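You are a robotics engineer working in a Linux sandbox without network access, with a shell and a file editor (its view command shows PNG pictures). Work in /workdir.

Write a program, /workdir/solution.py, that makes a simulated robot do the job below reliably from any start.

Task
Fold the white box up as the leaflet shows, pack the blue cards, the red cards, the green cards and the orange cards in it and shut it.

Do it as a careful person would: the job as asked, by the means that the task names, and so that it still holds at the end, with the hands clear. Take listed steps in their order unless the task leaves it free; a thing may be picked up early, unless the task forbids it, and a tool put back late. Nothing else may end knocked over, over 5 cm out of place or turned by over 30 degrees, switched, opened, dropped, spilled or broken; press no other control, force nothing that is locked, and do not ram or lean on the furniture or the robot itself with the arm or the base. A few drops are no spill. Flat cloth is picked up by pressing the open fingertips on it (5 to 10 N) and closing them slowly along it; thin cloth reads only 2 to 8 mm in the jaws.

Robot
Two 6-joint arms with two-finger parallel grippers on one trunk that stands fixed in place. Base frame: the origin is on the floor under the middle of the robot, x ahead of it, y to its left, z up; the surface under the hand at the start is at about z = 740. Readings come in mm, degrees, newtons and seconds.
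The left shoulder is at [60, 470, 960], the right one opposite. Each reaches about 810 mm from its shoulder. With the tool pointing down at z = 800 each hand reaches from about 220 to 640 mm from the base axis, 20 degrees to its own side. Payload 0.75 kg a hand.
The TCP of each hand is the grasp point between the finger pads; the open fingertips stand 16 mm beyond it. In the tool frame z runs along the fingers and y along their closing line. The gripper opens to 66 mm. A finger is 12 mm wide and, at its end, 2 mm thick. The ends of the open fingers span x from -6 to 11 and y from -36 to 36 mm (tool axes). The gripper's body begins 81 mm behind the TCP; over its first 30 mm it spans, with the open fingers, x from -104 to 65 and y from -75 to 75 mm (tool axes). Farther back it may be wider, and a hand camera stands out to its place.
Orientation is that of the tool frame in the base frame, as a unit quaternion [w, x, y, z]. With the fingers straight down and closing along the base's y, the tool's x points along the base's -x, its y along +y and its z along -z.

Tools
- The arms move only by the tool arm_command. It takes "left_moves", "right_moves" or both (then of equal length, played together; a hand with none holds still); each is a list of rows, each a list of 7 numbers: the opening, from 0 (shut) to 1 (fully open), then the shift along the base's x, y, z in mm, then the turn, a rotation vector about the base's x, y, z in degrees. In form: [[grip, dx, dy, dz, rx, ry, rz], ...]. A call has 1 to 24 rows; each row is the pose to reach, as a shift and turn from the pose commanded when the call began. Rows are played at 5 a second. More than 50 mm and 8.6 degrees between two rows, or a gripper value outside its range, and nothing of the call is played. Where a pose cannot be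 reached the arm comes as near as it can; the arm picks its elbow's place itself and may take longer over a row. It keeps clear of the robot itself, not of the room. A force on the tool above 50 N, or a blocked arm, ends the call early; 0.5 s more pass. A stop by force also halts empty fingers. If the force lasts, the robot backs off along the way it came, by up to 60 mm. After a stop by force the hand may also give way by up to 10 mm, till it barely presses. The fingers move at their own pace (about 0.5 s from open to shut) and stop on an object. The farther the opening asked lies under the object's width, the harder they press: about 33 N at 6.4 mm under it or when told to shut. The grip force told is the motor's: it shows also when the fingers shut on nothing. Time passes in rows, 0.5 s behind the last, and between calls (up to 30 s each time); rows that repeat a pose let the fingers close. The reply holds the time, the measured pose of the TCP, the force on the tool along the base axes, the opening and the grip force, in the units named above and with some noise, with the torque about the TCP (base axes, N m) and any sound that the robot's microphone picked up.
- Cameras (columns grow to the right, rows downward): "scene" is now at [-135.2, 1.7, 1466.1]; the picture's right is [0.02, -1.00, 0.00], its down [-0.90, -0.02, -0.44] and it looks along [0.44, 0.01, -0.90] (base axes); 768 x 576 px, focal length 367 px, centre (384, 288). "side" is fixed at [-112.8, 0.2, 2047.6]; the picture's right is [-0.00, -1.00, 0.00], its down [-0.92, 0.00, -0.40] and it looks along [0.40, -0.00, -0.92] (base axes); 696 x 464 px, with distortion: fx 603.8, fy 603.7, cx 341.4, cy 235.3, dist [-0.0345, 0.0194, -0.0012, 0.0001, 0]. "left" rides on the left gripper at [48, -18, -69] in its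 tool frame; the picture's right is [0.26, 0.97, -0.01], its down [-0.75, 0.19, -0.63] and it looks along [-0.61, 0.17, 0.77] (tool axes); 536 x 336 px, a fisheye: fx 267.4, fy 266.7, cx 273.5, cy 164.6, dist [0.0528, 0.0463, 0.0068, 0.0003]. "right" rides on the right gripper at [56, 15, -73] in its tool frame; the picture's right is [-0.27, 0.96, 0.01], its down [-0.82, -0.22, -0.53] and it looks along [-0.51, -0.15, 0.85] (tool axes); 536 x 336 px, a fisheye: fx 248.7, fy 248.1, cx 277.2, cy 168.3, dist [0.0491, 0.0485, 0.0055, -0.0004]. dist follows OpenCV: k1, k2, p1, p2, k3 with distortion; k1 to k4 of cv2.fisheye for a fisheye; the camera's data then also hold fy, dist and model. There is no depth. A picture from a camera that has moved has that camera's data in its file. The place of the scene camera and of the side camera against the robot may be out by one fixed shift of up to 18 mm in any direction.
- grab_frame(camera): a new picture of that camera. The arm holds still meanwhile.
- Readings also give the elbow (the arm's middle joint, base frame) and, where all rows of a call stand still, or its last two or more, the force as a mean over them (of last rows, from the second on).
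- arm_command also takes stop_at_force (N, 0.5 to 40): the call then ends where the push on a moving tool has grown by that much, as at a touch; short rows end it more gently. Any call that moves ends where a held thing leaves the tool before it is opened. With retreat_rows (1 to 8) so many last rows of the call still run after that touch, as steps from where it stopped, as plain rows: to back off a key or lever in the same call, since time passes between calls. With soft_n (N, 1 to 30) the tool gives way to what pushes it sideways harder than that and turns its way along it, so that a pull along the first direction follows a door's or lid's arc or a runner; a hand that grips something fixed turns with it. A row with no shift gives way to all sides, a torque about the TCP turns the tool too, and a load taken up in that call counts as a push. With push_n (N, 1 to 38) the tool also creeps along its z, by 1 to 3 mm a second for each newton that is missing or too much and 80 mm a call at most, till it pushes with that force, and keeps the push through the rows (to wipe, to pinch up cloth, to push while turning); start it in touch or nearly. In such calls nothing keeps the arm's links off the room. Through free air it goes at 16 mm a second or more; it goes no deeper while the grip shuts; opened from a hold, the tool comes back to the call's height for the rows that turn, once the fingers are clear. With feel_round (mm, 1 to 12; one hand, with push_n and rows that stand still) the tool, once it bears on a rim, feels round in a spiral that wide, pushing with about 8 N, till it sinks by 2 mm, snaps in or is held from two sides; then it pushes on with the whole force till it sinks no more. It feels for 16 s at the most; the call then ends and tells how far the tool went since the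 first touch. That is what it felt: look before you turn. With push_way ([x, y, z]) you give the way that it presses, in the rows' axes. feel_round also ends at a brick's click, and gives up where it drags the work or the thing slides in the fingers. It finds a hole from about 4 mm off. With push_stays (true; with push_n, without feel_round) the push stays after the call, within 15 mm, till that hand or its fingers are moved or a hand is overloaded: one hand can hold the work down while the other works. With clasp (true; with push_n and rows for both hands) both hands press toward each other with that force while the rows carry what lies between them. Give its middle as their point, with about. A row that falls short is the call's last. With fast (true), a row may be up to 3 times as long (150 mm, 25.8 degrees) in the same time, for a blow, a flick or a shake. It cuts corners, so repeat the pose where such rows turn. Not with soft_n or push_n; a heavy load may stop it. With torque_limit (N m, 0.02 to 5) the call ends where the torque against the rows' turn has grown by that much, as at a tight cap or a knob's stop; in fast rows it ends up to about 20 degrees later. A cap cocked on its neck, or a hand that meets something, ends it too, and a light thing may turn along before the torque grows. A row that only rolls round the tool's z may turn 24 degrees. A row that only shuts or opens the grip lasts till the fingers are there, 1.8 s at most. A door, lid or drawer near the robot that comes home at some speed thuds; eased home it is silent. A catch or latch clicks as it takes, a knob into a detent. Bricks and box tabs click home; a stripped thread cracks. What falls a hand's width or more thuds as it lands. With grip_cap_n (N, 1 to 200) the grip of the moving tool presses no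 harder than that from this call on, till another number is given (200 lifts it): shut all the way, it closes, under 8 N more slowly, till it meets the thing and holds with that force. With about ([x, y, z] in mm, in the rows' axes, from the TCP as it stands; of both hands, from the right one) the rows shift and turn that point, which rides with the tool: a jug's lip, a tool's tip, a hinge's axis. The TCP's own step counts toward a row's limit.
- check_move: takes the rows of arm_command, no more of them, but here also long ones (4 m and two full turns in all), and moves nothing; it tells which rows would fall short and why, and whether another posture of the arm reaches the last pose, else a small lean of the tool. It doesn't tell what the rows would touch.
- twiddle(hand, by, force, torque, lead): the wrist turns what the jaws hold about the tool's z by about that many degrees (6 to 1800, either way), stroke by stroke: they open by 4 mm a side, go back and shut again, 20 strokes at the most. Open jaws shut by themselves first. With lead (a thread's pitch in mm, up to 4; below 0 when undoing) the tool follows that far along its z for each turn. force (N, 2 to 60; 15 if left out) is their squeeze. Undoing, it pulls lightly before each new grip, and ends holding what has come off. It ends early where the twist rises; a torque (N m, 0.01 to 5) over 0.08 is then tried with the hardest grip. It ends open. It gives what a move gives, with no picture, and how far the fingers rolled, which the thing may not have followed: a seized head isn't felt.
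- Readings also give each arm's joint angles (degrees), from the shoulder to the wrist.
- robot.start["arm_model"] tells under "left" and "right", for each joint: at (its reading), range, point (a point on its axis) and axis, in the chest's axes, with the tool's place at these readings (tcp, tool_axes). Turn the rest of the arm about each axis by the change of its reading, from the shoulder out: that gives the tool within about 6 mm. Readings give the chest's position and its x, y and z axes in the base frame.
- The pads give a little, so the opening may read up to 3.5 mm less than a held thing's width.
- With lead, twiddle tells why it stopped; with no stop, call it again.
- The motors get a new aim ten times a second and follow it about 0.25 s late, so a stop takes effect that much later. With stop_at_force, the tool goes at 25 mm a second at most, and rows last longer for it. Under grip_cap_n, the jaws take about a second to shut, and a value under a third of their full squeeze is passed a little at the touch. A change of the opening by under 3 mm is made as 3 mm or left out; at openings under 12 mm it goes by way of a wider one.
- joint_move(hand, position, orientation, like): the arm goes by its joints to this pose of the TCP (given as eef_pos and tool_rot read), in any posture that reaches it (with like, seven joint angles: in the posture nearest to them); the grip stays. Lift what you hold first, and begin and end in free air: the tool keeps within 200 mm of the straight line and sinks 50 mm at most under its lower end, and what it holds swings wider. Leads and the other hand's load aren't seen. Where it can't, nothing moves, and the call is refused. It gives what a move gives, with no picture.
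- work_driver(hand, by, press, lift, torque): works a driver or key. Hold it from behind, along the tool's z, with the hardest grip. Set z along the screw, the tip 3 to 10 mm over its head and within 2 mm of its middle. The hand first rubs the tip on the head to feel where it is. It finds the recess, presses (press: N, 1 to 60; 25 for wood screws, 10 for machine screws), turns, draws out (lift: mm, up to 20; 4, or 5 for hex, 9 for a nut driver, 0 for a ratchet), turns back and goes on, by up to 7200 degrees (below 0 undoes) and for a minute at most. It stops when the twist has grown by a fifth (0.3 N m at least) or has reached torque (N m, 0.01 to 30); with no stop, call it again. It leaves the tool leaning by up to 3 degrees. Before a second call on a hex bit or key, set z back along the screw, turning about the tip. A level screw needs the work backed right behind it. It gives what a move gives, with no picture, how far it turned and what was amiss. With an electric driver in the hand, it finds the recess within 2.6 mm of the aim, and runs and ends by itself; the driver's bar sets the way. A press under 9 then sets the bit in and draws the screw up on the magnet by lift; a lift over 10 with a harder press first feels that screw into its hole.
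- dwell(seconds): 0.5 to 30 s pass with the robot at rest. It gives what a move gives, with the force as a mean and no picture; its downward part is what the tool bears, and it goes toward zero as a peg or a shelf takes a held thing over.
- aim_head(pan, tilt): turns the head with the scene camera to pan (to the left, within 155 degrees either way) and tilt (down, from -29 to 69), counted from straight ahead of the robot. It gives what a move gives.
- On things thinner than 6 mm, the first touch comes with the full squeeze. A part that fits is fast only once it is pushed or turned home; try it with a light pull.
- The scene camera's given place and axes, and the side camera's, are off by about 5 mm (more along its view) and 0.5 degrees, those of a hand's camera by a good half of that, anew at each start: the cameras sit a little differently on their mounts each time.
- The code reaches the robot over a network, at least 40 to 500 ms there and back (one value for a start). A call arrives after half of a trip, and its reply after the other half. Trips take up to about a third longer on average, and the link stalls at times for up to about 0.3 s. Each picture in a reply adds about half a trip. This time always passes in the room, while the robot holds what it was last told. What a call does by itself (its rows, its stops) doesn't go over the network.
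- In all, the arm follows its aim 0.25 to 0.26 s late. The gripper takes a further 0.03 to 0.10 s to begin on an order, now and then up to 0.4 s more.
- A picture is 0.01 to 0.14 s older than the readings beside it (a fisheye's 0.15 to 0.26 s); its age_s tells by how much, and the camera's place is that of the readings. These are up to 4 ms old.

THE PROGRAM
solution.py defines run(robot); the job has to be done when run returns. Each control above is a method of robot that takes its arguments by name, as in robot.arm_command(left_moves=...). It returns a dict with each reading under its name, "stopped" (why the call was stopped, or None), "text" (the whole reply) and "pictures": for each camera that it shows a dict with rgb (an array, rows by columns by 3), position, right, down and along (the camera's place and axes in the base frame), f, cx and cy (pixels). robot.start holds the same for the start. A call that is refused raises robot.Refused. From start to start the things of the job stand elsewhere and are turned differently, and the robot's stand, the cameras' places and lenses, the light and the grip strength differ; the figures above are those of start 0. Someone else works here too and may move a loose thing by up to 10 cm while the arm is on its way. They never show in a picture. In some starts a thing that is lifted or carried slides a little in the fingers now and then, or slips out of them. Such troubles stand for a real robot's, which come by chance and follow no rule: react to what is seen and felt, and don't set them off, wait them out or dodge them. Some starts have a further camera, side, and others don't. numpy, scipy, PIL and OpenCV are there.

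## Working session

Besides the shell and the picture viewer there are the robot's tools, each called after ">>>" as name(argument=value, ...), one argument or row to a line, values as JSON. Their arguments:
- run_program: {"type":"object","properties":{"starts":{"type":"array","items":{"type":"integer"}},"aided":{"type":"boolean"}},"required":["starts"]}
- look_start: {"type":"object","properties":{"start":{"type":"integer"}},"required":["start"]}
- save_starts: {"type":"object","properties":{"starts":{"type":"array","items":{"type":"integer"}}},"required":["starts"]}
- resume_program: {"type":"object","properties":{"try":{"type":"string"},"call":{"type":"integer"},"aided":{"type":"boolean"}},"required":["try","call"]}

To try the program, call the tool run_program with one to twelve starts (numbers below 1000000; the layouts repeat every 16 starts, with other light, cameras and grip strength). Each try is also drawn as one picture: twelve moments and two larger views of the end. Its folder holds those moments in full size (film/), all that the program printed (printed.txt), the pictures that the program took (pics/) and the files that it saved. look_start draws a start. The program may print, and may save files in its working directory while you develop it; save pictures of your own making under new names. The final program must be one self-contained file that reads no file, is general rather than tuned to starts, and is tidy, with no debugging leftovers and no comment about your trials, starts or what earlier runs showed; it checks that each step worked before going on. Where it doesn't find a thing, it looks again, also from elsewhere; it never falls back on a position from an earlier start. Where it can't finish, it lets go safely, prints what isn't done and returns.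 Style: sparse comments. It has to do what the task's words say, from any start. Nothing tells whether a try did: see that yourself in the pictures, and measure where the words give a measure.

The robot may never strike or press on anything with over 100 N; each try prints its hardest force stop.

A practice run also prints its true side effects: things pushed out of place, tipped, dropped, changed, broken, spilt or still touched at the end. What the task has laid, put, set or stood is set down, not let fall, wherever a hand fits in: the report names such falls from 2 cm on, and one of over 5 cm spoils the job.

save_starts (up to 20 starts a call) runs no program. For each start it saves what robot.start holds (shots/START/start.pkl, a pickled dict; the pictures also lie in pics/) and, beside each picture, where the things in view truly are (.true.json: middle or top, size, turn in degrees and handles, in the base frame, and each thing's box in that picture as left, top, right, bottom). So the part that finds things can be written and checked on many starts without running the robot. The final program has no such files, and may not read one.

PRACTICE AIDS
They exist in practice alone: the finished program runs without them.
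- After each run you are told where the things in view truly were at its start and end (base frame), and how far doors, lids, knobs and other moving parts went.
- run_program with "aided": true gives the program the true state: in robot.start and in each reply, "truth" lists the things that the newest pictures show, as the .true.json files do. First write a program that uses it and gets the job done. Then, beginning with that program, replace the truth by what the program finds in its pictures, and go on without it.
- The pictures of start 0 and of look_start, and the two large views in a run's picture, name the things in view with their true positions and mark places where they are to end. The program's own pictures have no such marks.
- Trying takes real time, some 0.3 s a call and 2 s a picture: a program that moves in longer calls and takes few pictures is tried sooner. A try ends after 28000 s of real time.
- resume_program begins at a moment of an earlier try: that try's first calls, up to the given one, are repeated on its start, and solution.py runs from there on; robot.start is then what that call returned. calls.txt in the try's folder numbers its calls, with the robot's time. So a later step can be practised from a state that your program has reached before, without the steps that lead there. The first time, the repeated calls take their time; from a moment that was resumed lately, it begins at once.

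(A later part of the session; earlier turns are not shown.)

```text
truly, at the start (base frame, mm): white box middle [401.0, -1.0, 742.0], turned 7.0 degrees; blue cards middle [533.0, 396.0, 749.0], turned 81.0 degrees; white box inside top [401.0, 0.0, 743.0], turned 7.0 degrees; red cards middle [432.0, -282.0, 749.0], turned 126.0 degrees; green cards middle [311.0, 411.0, 749.0], turned -127.0 degrees; orange cards middle [641.0, -221.0, 749.0], turned -64.0 degrees; white box left front ear middle [285.0, -125.0, 742.0], turned to -0.0 degrees (shut 90.0, open 0.0); white box front wall middle [415.0, -107.0, 742.0], turned to -0.0 degrees (shut 90.0, open 0.0); white box wall top middle [418.0, -134.0, 742.0], turned to -0.0 degrees (shut 90.0, open 0.0); white box inner wall middle [422.0, -162.0, 742.0], turned to -0.0 degrees (shut 90.0, open 0.0); white box left side middle [271.0, -18.0, 742.0], turned to 0.0 degrees (shut 90.0, open 0.0); white box back wall middle [387.0, 104.0, 742.0], turned to -0.0 degrees (shut 90.0, open 0.0); white box lid middle [374.0, 204.0, 742.0], turned to 0.0 degrees (shut 90.0, open 0.0); white box left lid wing middle [254.0, 192.0, 742.0], turned to 0.0 degrees (shut 90.0, open 0.0); white box left back ear middle [257.0, 86.0, 742.0], turned to 0.0 degrees (shut 90.0, open 0.0); white box lid flap middle [362.0, 300.0, 742.0], turned to 0.0 degrees (shut 90.0, open 0.0)
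truly, at the end (base frame, mm): white box middle [402.0, -25.0, 742.0], turned 0.0 degrees; blue cards middle [359.0, -16.0, 752.0], turned 90.0 degrees; white box inside top [402.0, -23.0, 743.0], turned 0.0 degrees; red cards middle [441.0, -19.0, 752.0], turned -90.0 degrees; green cards middle [440.0, -15.0, 769.0], turned -90.0 degrees; orange cards middle [359.0, -19.0, 769.0], turned 90.0 degrees; white box left front ear middle [325.0, -104.0, 766.0], turned to 89.6 degrees (shut 90.0, open 0.0); white box wall top middle [402.0, -104.0, 791.0], turned to 86.1 degrees (shut 90.0, open 0.0); white box front wall middle [402.0, -107.0, 766.0], turned to 89.4 degrees (shut 90.0, open 0.0); white box inner wall middle [402.0, -100.0, 767.0], turned to 93.0 degrees (shut 90.0, open 0.0); white box lid flap middle [402.0, -95.0, 769.0], turned to 86.7 degrees (shut 90.0, open 0.0); white box left back ear middle [323.0, 53.0, 766.0], turned to 89.6 degrees (shut 90.0, open 0.0); white box right front ear middle [480.0, -104.0, 766.0], turned to 89.6 degrees (shut 90.0, open 0.0); white box back wall middle [402.0, 58.0, 766.0], turned to 87.5 degrees (shut 90.0, open 0.0); white box left side middle [295.0, -25.0, 766.0], turned to 89.3 degrees (shut 90.0, open 0.0); white box left lid wing middle [300.0, -21.0, 771.0], turned to 90.7 degrees (shut 90.0, open 0.0)
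truly, parts that move: white box left front ear turns from 90 (shut) to 0 (open) degrees: -0 at the start, -1.2 to 172 on the way, 89.6 at the end; white box front wall turns from 90 (shut) to 0 (open) degrees: -0 at the start, -0 to 91.5 on the way, 89.4 at the end; white box wall top turns from 90 (shut) to 0 (open) degrees: -0 at the start, -0 to 153.7 on the way, 86.1 at the end; white box inner wall turns from 90 (shut) to 0 (open) degrees: -0 at the start, -0 to 109.3 on the way, 93 at the end; white box left side turns from 90 (shut) to 0 (open) degrees: 0 at the start, 0 to 134.8 on the way, 89.3 at the end; white box back wall turns from 90 (shut) to 0 (open) degrees: -0 at the start, -6.3 to 90.6 on the way, 87.5 at the end; white box lid turns from 90 (shut) to 0 (open) degrees: 0 at the start, -1.6 to 93 on the way, 93 at the end; white box left lid wing turns from 90 (shut) to 0 (open) degrees: 0 at the start, 0 to 172 on the way, 90.7 at the end
laying the box ready: the red cards are not between the fingers
DONE

start 109: the program ran to its end; ended at 1084 s after 563 calls; force stops 0; side effects: none; picture: runs/094_start109/film.png
truly, at the start (base frame, mm): white box middle [459.0, -86.0, 737.0], turned -2.0 degrees; blue cards middle [580.0, 426.0, 745.0], turned 0.0 degrees; white box inside top [459.0, -84.0, 739.0], turned -2.0 degrees; red cards middle [684.0, -368.0, 745.0], turned -60.0 degrees; green cards middle [380.0, -359.0, 745.0], turned -142.0 degrees; orange cards middle [468.0, 308.0, 745.0], turned 147.0 degrees; white box left lid wing middle [345.0, 128.0, 737.0], turned to 0.0 degrees (shut 90.0, open 0.0); white box left back ear middle [331.0, 24.0, 737.0], turned to 0.0 degrees (shut 90.0, open 0.0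); white box left side middle [328.0, -82.0, 737.0], turned to 0.0 degrees (shut 90.0, open 0.0); white box left front ear middle [325.0, -189.0, 737.0], turned to -0.0 degrees (shut 90.0, open 0.0); white box lid middle [465.0, 121.0, 737.0], turned to 0.0 degrees (shut 90.0, open 0.0); white box back wall middle [462.0, 20.0, 737.0], turned to -0.0 degrees (shut 90.0, open 0.0); white box front wall middle [456.0, -192.0, 737.0], turned to -0.0 degrees (shut 90.0, open 0.0); white box wall top middle [455.0, -220.0, 737.0], turned to -0.0 degrees (shut 90.0, open 0.0); white box lid flap middle [468.0, 218.0, 737.0], turned to 0.0 degrees (shut 90.0, open 0.0); white box inner wall middle [455.0, -247.0, 737.0], turned to -0.0 degrees (shut 90.0, open 0.0)
truly, at the end (base frame, mm): white box middle [408.0, -31.0, 737.0], turned 0.0 degrees; blue cards middle [370.0, -21.0, 748.0], turned -90.0 degrees; white box inside top [408.0, -29.0, 739.0], turned 0.0 degrees; red cards middle [451.0, -26.0, 748.0], turned 90.0 degrees; green cards middle [452.0, -37.0, 766.0], turned 91.0 degrees; orange cards middle [368.0, -23.0, 766.0], turned -91.0 degrees; white box left front ear middle [331.0, -110.0, 762.0], turned to 89.6 degrees (shut 90.0, open 0.0); white box wall top middle [408.0, -109.0, 786.0], turned to 85.5 degrees (shut 90.0, open 0.0); white box front wall middle [408.0, -113.0, 762.0], turned to 89.4 degrees (shut 90.0, open 0.0); white box inner wall middle [408.0, -105.0, 763.0], turned to 93.6 degrees (shut 90.0, open 0.0); white box lid flap middle [408.0, -101.0, 763.0], turned to 86.0 degrees (shut 90.0, open 0.0); white box left back ear middle [329.0, 47.0, 762.0], turned to 89.4 degrees (shut 90.0, open 0.0); white box right front ear middle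 [486.0, -109.0, 762.0], turned to 89.6 degrees (shut 90.0, open 0.0); white box left side middle [302.0, -31.0, 762.0], turned to 90.1 degrees (shut 90.0, open 0.0); white box left lid wing middle [305.0, -27.0, 765.0], turned to 88.4 degrees (shut 90.0, open 0.0); white box back wall middle [408.0, 52.0, 762.0], turned to 87.5 degrees (shut 90.0, open 0.0)
truly, parts that move: white box left lid wing turns from 90 (shut) to 0 (open) degrees: 0 at the start, -0.1 to 172 on the way, 88.4 at the end; white box left back ear turns from 90 (shut) to 0 (open) degrees: 0 at the start, -9.3 to 172 on the way, 89.4 at the end; white box left side turns from 90 (shut) to 0 (open) degrees: 0 at the start, -0.2 to 136.2 on the way, 90.1 at the end; white box left front ear turns from 90 (shut) to 0 (open) degrees: -0 at the start, -2.9 to 172 on the way, 89.6 at the end; white box lid turns from 90 (shut) to 0 (open) degrees: 0 at the start, -4.3 to 93.7 on the way, 93.7 at the end; white box back wall turns from 90 (shut) to 0 (open) degrees: -0 at the start, -1 to 90.5 on the way, 87.5 at the end; white box front wall turns from 90 (shut) to 0 (open) degrees: -0 at the start, -0 to 91.6 on the way, 89.4 at the end; white box wall top turns from 90 (shut) to 0 (open) degrees: -0 at the start, -0 to 157.7 on the way, 85.5 at the end
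DONE

start 110: the program ran to its end; ended at 1268 s after 568 calls; force stops 0; side effects: none; picture: runs/094_start110/film.png
truly, at the start (base frame, mm): white box middle [425.0, -101.0, 748.0], turned -5.0 degrees; blue cards middle [399.0, 328.0, 757.0], turned 85.0 degrees; white box inside top [425.0, -100.0, 750.0], turned -5.0 degrees; red cards middle [622.0, 289.0, 757.0], turned -141.0 degrees; green cards middle [274.0, -397.0, 757.0], turned -91.0 degrees; orange cards middle [496.0, -389.0, 757.0], turned 33.0 degrees; white box left lid wing middle [325.0, 119.0, 748.0], turned to 0.0 degrees (shut 90.0, open 0.0); white box left back ear middle [305.0, 16.0, 748.0], turned to 0.0 degrees (shut 90.0, open 0.0); white box lid middle [445.0, 105.0, 748.0], turned to 0.0 degrees (shut 90.0, open 0.0); white box back wall middle [435.0, 4.0, 748.0], turned to -0.0 degrees (shut 90.0, open 0.0); white box lid flap middle [454.0, 201.0, 748.0], turned to 0.0 degrees (shut 90.0, open 0.0); white box wall top middle [413.0, -235.0, 748.0], turned to -0.0 degrees (shut 90.0, open 0.0); white box front wall middle [415.0, -207.0, 748.0], turned to -0.0 degrees (shut 90.0, open 0.0); white box inner wall middle [410.0, -262.0, 748.0], turned to -0.0 degrees (shut 90.0, open 0.0); white box left front ear middle [285.0, -196.0, 748.0], turned to -0.0 degrees (shut 90.0, open 0.0); white box left side middle [295.0, -89.0, 748.0], turned to 0.0 degrees (shut 90.0, open 0.0)
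truly, at the end (base frame, mm): white box middle [402.0, -28.0, 748.0], turned 0.0 degrees; blue cards middle [363.0, -26.0, 760.0], turned 91.0 degrees; white box inside top [402.0, -27.0, 750.0], turned 0.0 degrees; red cards middle [443.0, -18.0, 760.0], turned 90.0 degrees; green cards middle [442.0, -21.0, 779.0], turned 90.0 degrees; white box left front ear middle [325.0, -107.0, 773.0], turned to 89.6 degrees (shut 90.0, open 0.0); white box wall top middle [402.0, -107.0, 798.0], turned to 88.4 degrees (shut 90.0, open 0.0); white box front wall middle [402.0, -110.0, 773.0], turned to 89.4 degrees (shut 90.0, open 0.0); white box inner wall middle [402.0, -103.0, 774.0], turned to 90.8 degrees (shut 90.0, open 0.0); white box lid flap middle [402.0, -99.0, 774.0], turned to 86.1 degrees (shut 90.0, open 0.0); white box left back ear middle [322.0, 50.0, 773.0], turned to 89.4 degrees (shut 90.0, open 0.0); white box right front ear middle [480.0, -107.0, 773.0], turned to 89.6 degrees (shut 90.0, open 0.0); white box left side middle [295.0, -29.0, 773.0], turned to 89.4 degrees (shut 90.0, open 0.0); white box left lid wing middle [300.0, -25.0, 777.0], turned to 90.5 degrees (shut 90.0, open 0.0); white box back wall middle [402.0, 54.0, 773.0], turned to 87.5 degrees (shut 90.0, open 0.0); white box lid middle [402.0, -21.0, 796.0], turned to 93.6 degrees (shut 90.0, open 0.0)
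truly, parts that move: white box left lid wing turns from 90 (shut) to 0 (open) degrees: 0 at the start, 0 to 172 on the way, 90.5 at the end; white box left back ear turns from 90 (shut) to 0 (open) degrees: 0 at the start, -11.8 to 172 on the way, 89.4 at the end; white box lid turns from 90 (shut) to 0 (open) degrees: 0 at the start, -0.8 to 93.6 on the way, 93.6 at the end; white box back wall turns from 90 (shut) to 0 (open) degrees: -0 at the start, -0.6 to 90.6 on the way, 87.5 at the end; white box lid flap turns from 90 (shut) to 0 (open) degrees: 0 at the start, 0 to 119.9 on the way, 86.1 at the end; white box wall top turns from 90 (shut) to 0 (open) degrees: -0 at the start, -0 to 157.7 on the way, 88.4 at the end; white box front wall turns from 90 (shut) to 0 (open) degrees: -0 at the start, -0 to 91.5 on the way, 89.4 at the end; white box inner wall turns from 90 (shut) to 0 (open) degrees: -0 at the start, -0 to 103.9 on the way, 90.8 at the end
packing the red cards: the red cards were moved
packing the orange cards: the orange cards slipped out of the fingers
DONE

start 111: the program ran to its end; ended at 1213 s after 600 calls; force stops 0; side effects: none; picture: runs/094_start111/film.png
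truly, at the start (base frame, mm): white box middle [443.0, -23.0, 744.0], turned 11.0 degrees; blue cards middle [389.0, 352.0, 752.0], turned 121.0 degrees; white box inside top [442.0, -21.0, 746.0], turned 11.0 degrees; red cards middle [663.0, -284.0, 752.0], turned -17.0 degrees; green cards middle [408.0, -383.0, 752.0], turned -88.0 degrees; orange cards middle [526.0, 308.0, 752.0], turned 3.0 degrees; white box lid middle [404.0, 181.0, 744.0], turned to 0.0 degrees (shut 90.0, open 0.0); white box left lid wing middle [285.0, 161.0, 744.0], turned to 0.0 degrees (shut 90.0, open 0.0); white box back wall middle [423.0, 81.0, 744.0], turned to -0.0 degrees (shut 90.0, open 0.0); white box lid flap middle [386.0, 275.0, 744.0], turned to 0.0 degrees (shut 90.0, open 0.0); white box left back ear middle [294.0, 56.0, 744.0], turned to 0.0 degrees (shut 90.0, open 0.0); white box right lid wing middle [522.0, 206.0, 744.0], turned to 0.0 degrees (shut 90.0, open 0.0); white box right back ear middle [551.0, 105.0, 744.0], turned to 0.0 degrees (shut 90.0, open 0.0); white box left side middle [314.0, -48.0, 744.0], turned to 0.0 degrees (shut 90.0, open 0.0); white box left front ear middle [334.0, -153.0, 744.0], turned to -0.0 degrees (shut 90.0, open 0.0); white box right side middle [571.0, 1.0, 744.0], turned to 0.0 degrees (shut 90.0, open 0.0)
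truly, at the end (base frame, mm): white box middle [402.0, -27.0, 744.0], turned 0.0 degrees; blue cards middle [358.0, -18.0, 755.0], turned 90.0 degrees; white box inside top [402.0, -25.0, 746.0], turned 0.0 degrees; red cards middle [442.0, -23.0, 755.0], turned 90.0 degrees; green cards middle [440.0, -23.0, 772.0], turned 90.0 degrees; orange cards middle [359.0, -18.0, 772.0], turned -90.0 degrees; white box left front ear middle [325.0, -106.0, 769.0], turned to 89.6 degrees (shut 90.0, open 0.0); white box wall top middle [402.0, -106.0, 794.0], turned to 84.2 degrees (shut 90.0, open 0.0); white box front wall middle [402.0, -109.0, 769.0], turned to 89.5 degrees (shut 90.0, open 0.0); white box inner wall middle [402.0, -102.0, 770.0], turned to 95.8 degrees (shut 90.0, open 0.0); white box lid flap middle [402.0, -98.0, 771.0], turned to 86.5 degrees (shut 90.0, open 0.0); white box left back ear middle [322.0, 50.0, 769.0], turned to 91.0 degrees (shut 90.0, open 0.0); white box right front ear middle [480.0, -105.0, 769.0], turned to 89.6 degrees (shut 90.0, open 0.0); white box left side middle [295.0, -27.0, 769.0], turned to 89.3 degrees (shut 90.0, open 0.0); white box left lid wing middle [300.0, -24.0, 773.0], turned to 89.3 degrees (shut 90.0, open 0.0); white box back wall middle [402.0, 55.0, 769.0], turned to 88.4 degrees (shut 90.0, open 0.0)
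truly, parts that move: white box lid turns from 90 (shut) to 0 (open) degrees: 0 at the start, -4.9 to 92.5 on the way, 92.5 at the end; white box left lid wing turns from 90 (shut) to 0 (open) degrees: 0 at the start, 0 to 172 on the way, 89.3 at the end; white box back wall turns from 90 (shut) to 0 (open) degrees: -0 at the start, -1 to 90.6 on the way, 88.4 at the end; white box lid flap turns from 90 (shut) to 0 (open) degrees: 0 at the start, 0 to 126.9 on the way, 86.5 at the end; white box left back ear turns from 90 (shut) to 0 (open) degrees: 0 at the start, -11.4 to 172 on the way, 91 at the end; white box right lid wing turns from 90 (shut) to 0 (open) degrees: 0 at the start, 0 to 172 on the way, 90.6 at the end; white box right back ear turns from 90 (shut) to 0 (open) degrees: 0 at the start, -10.4 to 172 on the way, 91 at the end; white box left side turns from 90 (shut) to 0 (open) degrees: 0 at the start, 0 to 135.5 on the way, 89.3 at the end
packing the blue cards: the blue cards were moved
DONE

start 112: the program ran to its end; ended at 1210 s after 600 calls; force stops 0; side effects: none; picture: runs/094_start112/film.png
truly, at the start (base frame, mm): white box middle [396.0, -119.0, 742.0], turned -13.0 degrees; blue cards middle [296.0, -354.0, 750.0], turned 15.0 degrees; white box inside top [396.0, -117.0, 743.0], turned -13.0 degrees; red cards middle [373.0, 264.0, 750.0], turned -36.0 degrees; green cards middle [515.0, -391.0, 750.0], turned -160.0 degrees; orange cards middle [445.0, 348.0, 750.0], turned 169.0 degrees; white box left lid wing middle [327.0, 114.0, 742.0], turned to 0.0 degrees (shut 90.0, open 0.0); white box left back ear middle [293.0, 14.0, 742.0], turned to 0.0 degrees (shut 90.0, open 0.0); white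 box lid middle [444.0, 83.0, 742.0], turned to 0.0 degrees (shut 90.0, open 0.0); white box inner wall middle [358.0, -276.0, 742.0], turned to -0.0 degrees (shut 90.0, open 0.0); white box wall top middle [365.0, -250.0, 742.0], turned to -0.0 degrees (shut 90.0, open 0.0); white box back wall middle [420.0, -16.0, 742.0], turned to -0.0 degrees (shut 90.0, open 0.0); white box front wall middle [371.0, -222.0, 742.0], turned to -0.0 degrees (shut 90.0, open 0.0); white box lid flap middle [466.0, 177.0, 742.0], turned to 0.0 degrees (shut 90.0, open 0.0); white box right front ear middle [498.0, -254.0, 742.0], turned to -0.0 degrees (shut 90.0, open 0.0); white box left front ear middle [243.0, -193.0, 742.0], turned to -0.0 degrees (shut 90.0, open 0.0)
truly, at the end (base frame, mm): white box middle [401.0, -37.0, 742.0], turned -1.0 degrees; blue cards middle [364.0, -29.0, 753.0], turned -90.0 degrees; white box inside top [401.0, -35.0, 743.0], turned -1.0 degrees; red cards middle [440.0, -30.0, 753.0], turned 90.0 degrees; green cards middle [443.0, -33.0, 772.0], turned -91.0 degrees; orange cards middle [359.0, -28.0, 772.0], turned -90.0 degrees; white box left front ear middle [322.0, -114.0, 767.0], turned to 89.6 degrees (shut 90.0, open 0.0); white box wall top middle [399.0, -116.0, 791.0], turned to 85.8 degrees (shut 90.0, open 0.0); white box front wall middle [399.0, -119.0, 767.0], turned to 89.4 degrees (shut 90.0, open 0.0); white box inner wall middle [399.0, -112.0, 767.0], turned to 93.3 degrees (shut 90.0, open 0.0); white box lid flap middle [399.0, -107.0, 768.0], turned to 86.2 degrees (shut 90.0, open 0.0); white box left back ear middle [323.0, 43.0, 767.0], turned to 89.5 degrees (shut 90.0, open 0.0); white box right front ear middle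 [477.0, -117.0, 767.0], turned to 89.6 degrees (shut 90.0, open 0.0); white box left side middle [294.0, -35.0, 767.0], turned to 89.4 degrees (shut 90.0, open 0.0); white box left lid wing middle [298.0, -31.0, 771.0], turned to 88.6 degrees (shut 90.0, open 0.0); white box back wall middle [402.0, 46.0, 767.0], turned to 87.5 degrees (shut 90.0, open 0.0)
truly, parts that move: white box left lid wing turns from 90 (shut) to 0 (open) degrees: 0 at the start, 0 to 172 on the way, 88.6 at the end; white box left back ear turns from 90 (shut) to 0 (open) degrees: 0 at the start, -8.5 to 172 on the way, 89.5 at the end; white box lid turns from 90 (shut) to 0 (open) degrees: 0 at the start, -4 to 93.5 on the way, 93.5 at the end; white box inner wall turns from 90 (shut) to 0 (open) degrees: -0 at the start, -0 to 107.9 on the way, 93.3 at the end; white box wall top turns from 90 (shut) to 0 (open) degrees: -0 at the start, -0.3 to 154.5 on the way, 85.8 at the end; white box back wall turns from 90 (shut) to 0 (open) degrees: -0 at the start, -2.1 to 90.5 on the way, 87.5 at the end; white box front wall turns from 90 (shut) to 0 (open) degrees: -0 at the start, -0.1 to 91.6 on the way, 89.4 at the end; white box lid flap turns from 90 (shut) to 0 (open) degrees: 0 at the start, 0 to 122 on the way, 86.2 at the end
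shutting the lid: the flap did not go in
DONE

start 113: the program ran to its end; ended at 1072 s after 557 calls; force stops 0; side effects: none; picture: runs/094_start113/film.png
truly, at the start (base frame, mm): white box middle [463.0, -114.0, 746.0], turned 6.0 degrees; blue cards middle [418.0, 276.0, 753.0], turned -55.0 degrees; white box inside top [463.0, -112.0, 748.0], turned 6.0 degrees; red cards middle [442.0, -388.0, 753.0], turned 84.0 degrees; green cards middle [610.0, 339.0, 753.0], turned -167.0 degrees; orange cards middle [533.0, -365.0, 753.0], turned -89.0 degrees; white box wall top middle [477.0, -247.0, 746.0], turned to -0.0 degrees (shut 90.0, open 0.0); white box inner wall middle [480.0, -274.0, 746.0], turned to -0.0 degrees (shut 90.0, open 0.0); white box front wall middle [474.0, -219.0, 746.0], turned to -0.0 degrees (shut 90.0, open 0.0); white box left front ear middle [344.0, -234.0, 746.0], turned to -0.0 degrees (shut 90.0, open 0.0); white box left lid wing middle [320.0, 83.0, 746.0], turned to 0.0 degrees (shut 90.0, open 0.0); white box left side middle [333.0, -128.0, 746.0], turned to 0.0 degrees (shut 90.0, open 0.0); white box left back ear middle [322.0, -22.0, 746.0], turned to 0.0 degrees (shut 90.0, open 0.0); white box lid middle [441.0, 93.0, 746.0], turned to 0.0 degrees (shut 90.0, open 0.0); white box right front ear middle [605.0, -206.0, 746.0], turned to -0.0 degrees (shut 90.0, open 0.0); white box back wall middle [452.0, -8.0, 746.0], turned to -0.0 degrees (shut 90.0, open 0.0)
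truly, at the end (base frame, mm): white box middle [403.0, -24.0, 746.0], turned 0.0 degrees; blue cards middle [363.0, -15.0, 756.0], turned 90.0 degrees; white box inside top [403.0, -22.0, 748.0], turned 0.0 degrees; red cards middle [442.0, -17.0, 756.0], turned 90.0 degrees; green cards middle [441.0, -12.0, 773.0], turned 89.0 degrees; orange cards middle [363.0, -18.0, 773.0], turned 90.0 degrees; white box left front ear middle [326.0, -102.0, 770.0], turned to 89.6 degrees (shut 90.0, open 0.0); white box wall top middle [403.0, -102.0, 795.0], turned to 84.8 degrees (shut 90.0, open 0.0); white box front wall middle [403.0, -106.0, 771.0], turned to 89.4 degrees (shut 90.0, open 0.0); white box inner wall middle [403.0, -98.0, 772.0], turned to 94.3 degrees (shut 90.0, open 0.0); white box lid flap middle [403.0, -94.0, 773.0], turned to 86.4 degrees (shut 90.0, open 0.0); white box left back ear middle [324.0, 55.0, 770.0], turned to 89.4 degrees (shut 90.0, open 0.0); white box right front ear middle [481.0, -102.0, 771.0], turned to 89.6 degrees (shut 90.0, open 0.0); white box back wall middle [403.0, 59.0, 771.0], turned to 87.5 degrees (shut 90.0, open 0.0); white box left side middle [297.0, -24.0, 771.0], turned to 90.3 degrees (shut 90.0, open 0.0); white box left lid wing middle [300.0, -20.0, 775.0], turned to 87.9 degrees (shut 90.0, open 0.0)
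truly, parts that move: white box wall top turns from 90 (shut) to 0 (open) degrees: -0 at the start, -0 to 157.1 on the way, 84.8 at the end; white box inner wall turns from 90 (shut) to 0 (open) degrees: -0 at the start, -0 to 113.6 on the way, 94.3 at the end; white box front wall turns from 90 (shut) to 0 (open) degrees: -0 at the start, -0 to 91.6 on the way, 89.4 at the end; white box left front ear turns from 90 (shut) to 0 (open) degrees: -0 at the start, -1.6 to 172 on the way, 89.6 at the end; white box left lid wing turns from 90 (shut) to 0 (open) degrees: 0 at the start, 0 to 171 on the way, 87.9 at the end; white box left side turns from 90 (shut) to 0 (open) degrees: 0 at the start, -0.1 to 135 on the way, 90.3 at the end; white box left back ear turns from 90 (shut) to 0 (open) degrees: 0 at the start, -14.7 to 172 on the way, 89.4 at the end; white box lid turns from 90 (shut) to 0 (open) degrees: 0 at the start, -3.8 to 93.2 on the way, 93.2 at the end
DONE
```

```bash
cd /workdir && ./build && wc solution.py && awk 'length>100' solution.py && grep -nE 'DBG|SHOW|CKPT|KEEP|open\(|pickle|truth' solution.py; ls
```

```text
 1860 10687 88975 solution.py
build
dev
dry
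final_085.py
final_093.py
lg
m
mkexp
mont.py
old
pics
runs
shots
smoke
solution.py
src
src_064
src_067
src_069
src_070
src_079
src_081
src_084
src_085
src_091
src_093
start0
sub.py
tr
```

```bash
cd /workdir && cp solution.py final_095.py && cp -r src src_095 && ./smoke 2>&1 | tail -5; R=094 W=130 ./lg 'TROUBLE|AGAIN|Trace' | head -60; ls runs | tail -15; ls runs/094_start110 runs/094_start110/film
```

```text
packing the blue cards: a finger landed on the blue cards
packing the red cards: a finger landed on the red cards
packing the green cards: a finger landed on the green cards
packing the orange cards: a finger landed on the orange cards
lifting the back wall: max() iterable argument is empty
## runs/094_start106 21:19
312 AGAIN locking the inner wall
## runs/094_start107 21:19
455 TROUBLE packing the blue cards the blue cards slipped out of the fingers | 
459 AGAIN packing the blue cards
## runs/094_start108 21:19
45 TROUBLE laying the box ready the red cards are not between the fingers | 
47 AGAIN laying the box ready
## runs/094_start109 21:19
## runs/094_start110 21:19
418 TROUBLE packing the red cards the red cards were moved | 
422 AGAIN packing the red cards
481 TROUBLE packing the orange cards the orange cards slipped out of the fingers | 
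485 AGAIN packing the orange cards
## runs/094_start111 21:19
423 TROUBLE packing the blue cards the blue cards were moved | 
427 AGAIN packing the blue cards
## runs/094_start112 21:19
561 TROUBLE shutting the lid the flap did not go in | 
570 AGAIN shutting the lid
## runs/094_start113 21:19
## runs/094_start208 21:19
## runs/094_start224 21:19
## runs/094_start228 21:19
## runs/094_start229 21:19
093_start229
093_start230
093_start231
094_start106
094_start107
094_start108
094_start109
094_start110
094_start111
094_start112
094_start113
094_start208
094_start224
094_start228
094_start229
runs/094_start110:
calls.txt
ck_blue.pkl
ck_farbackear.pkl
ck_farfrontear.pkl
ck_farside.pkl
ck_farwing.pkl
ck_finding.pkl
ck_flap.pkl
ck_green.pkl
ck_laying.pkl
ck_lifting.pkl
ck_locking.pkl
ck_nearbackear.pkl
ck_nearfrontear.pkl
ck_nearside.pkl
ck_nearwing.pkl
ck_orange.pkl
ck_raising.pkl
ck_red.pkl
ck_shutting.pkl
ck_squaring.pkl
film
film.png
log.pkl
log.txt
pics
printed.txt
solution.py

runs/094_start110/film:
00_0s.png
01_137s.png
02_288s.png
03_509s.png
04_662s.png
05_860s.png
06_907s.png
07_988s.png
08_1072s.png
09_1167s.png
10_1227s.png
11_1268s.png
```

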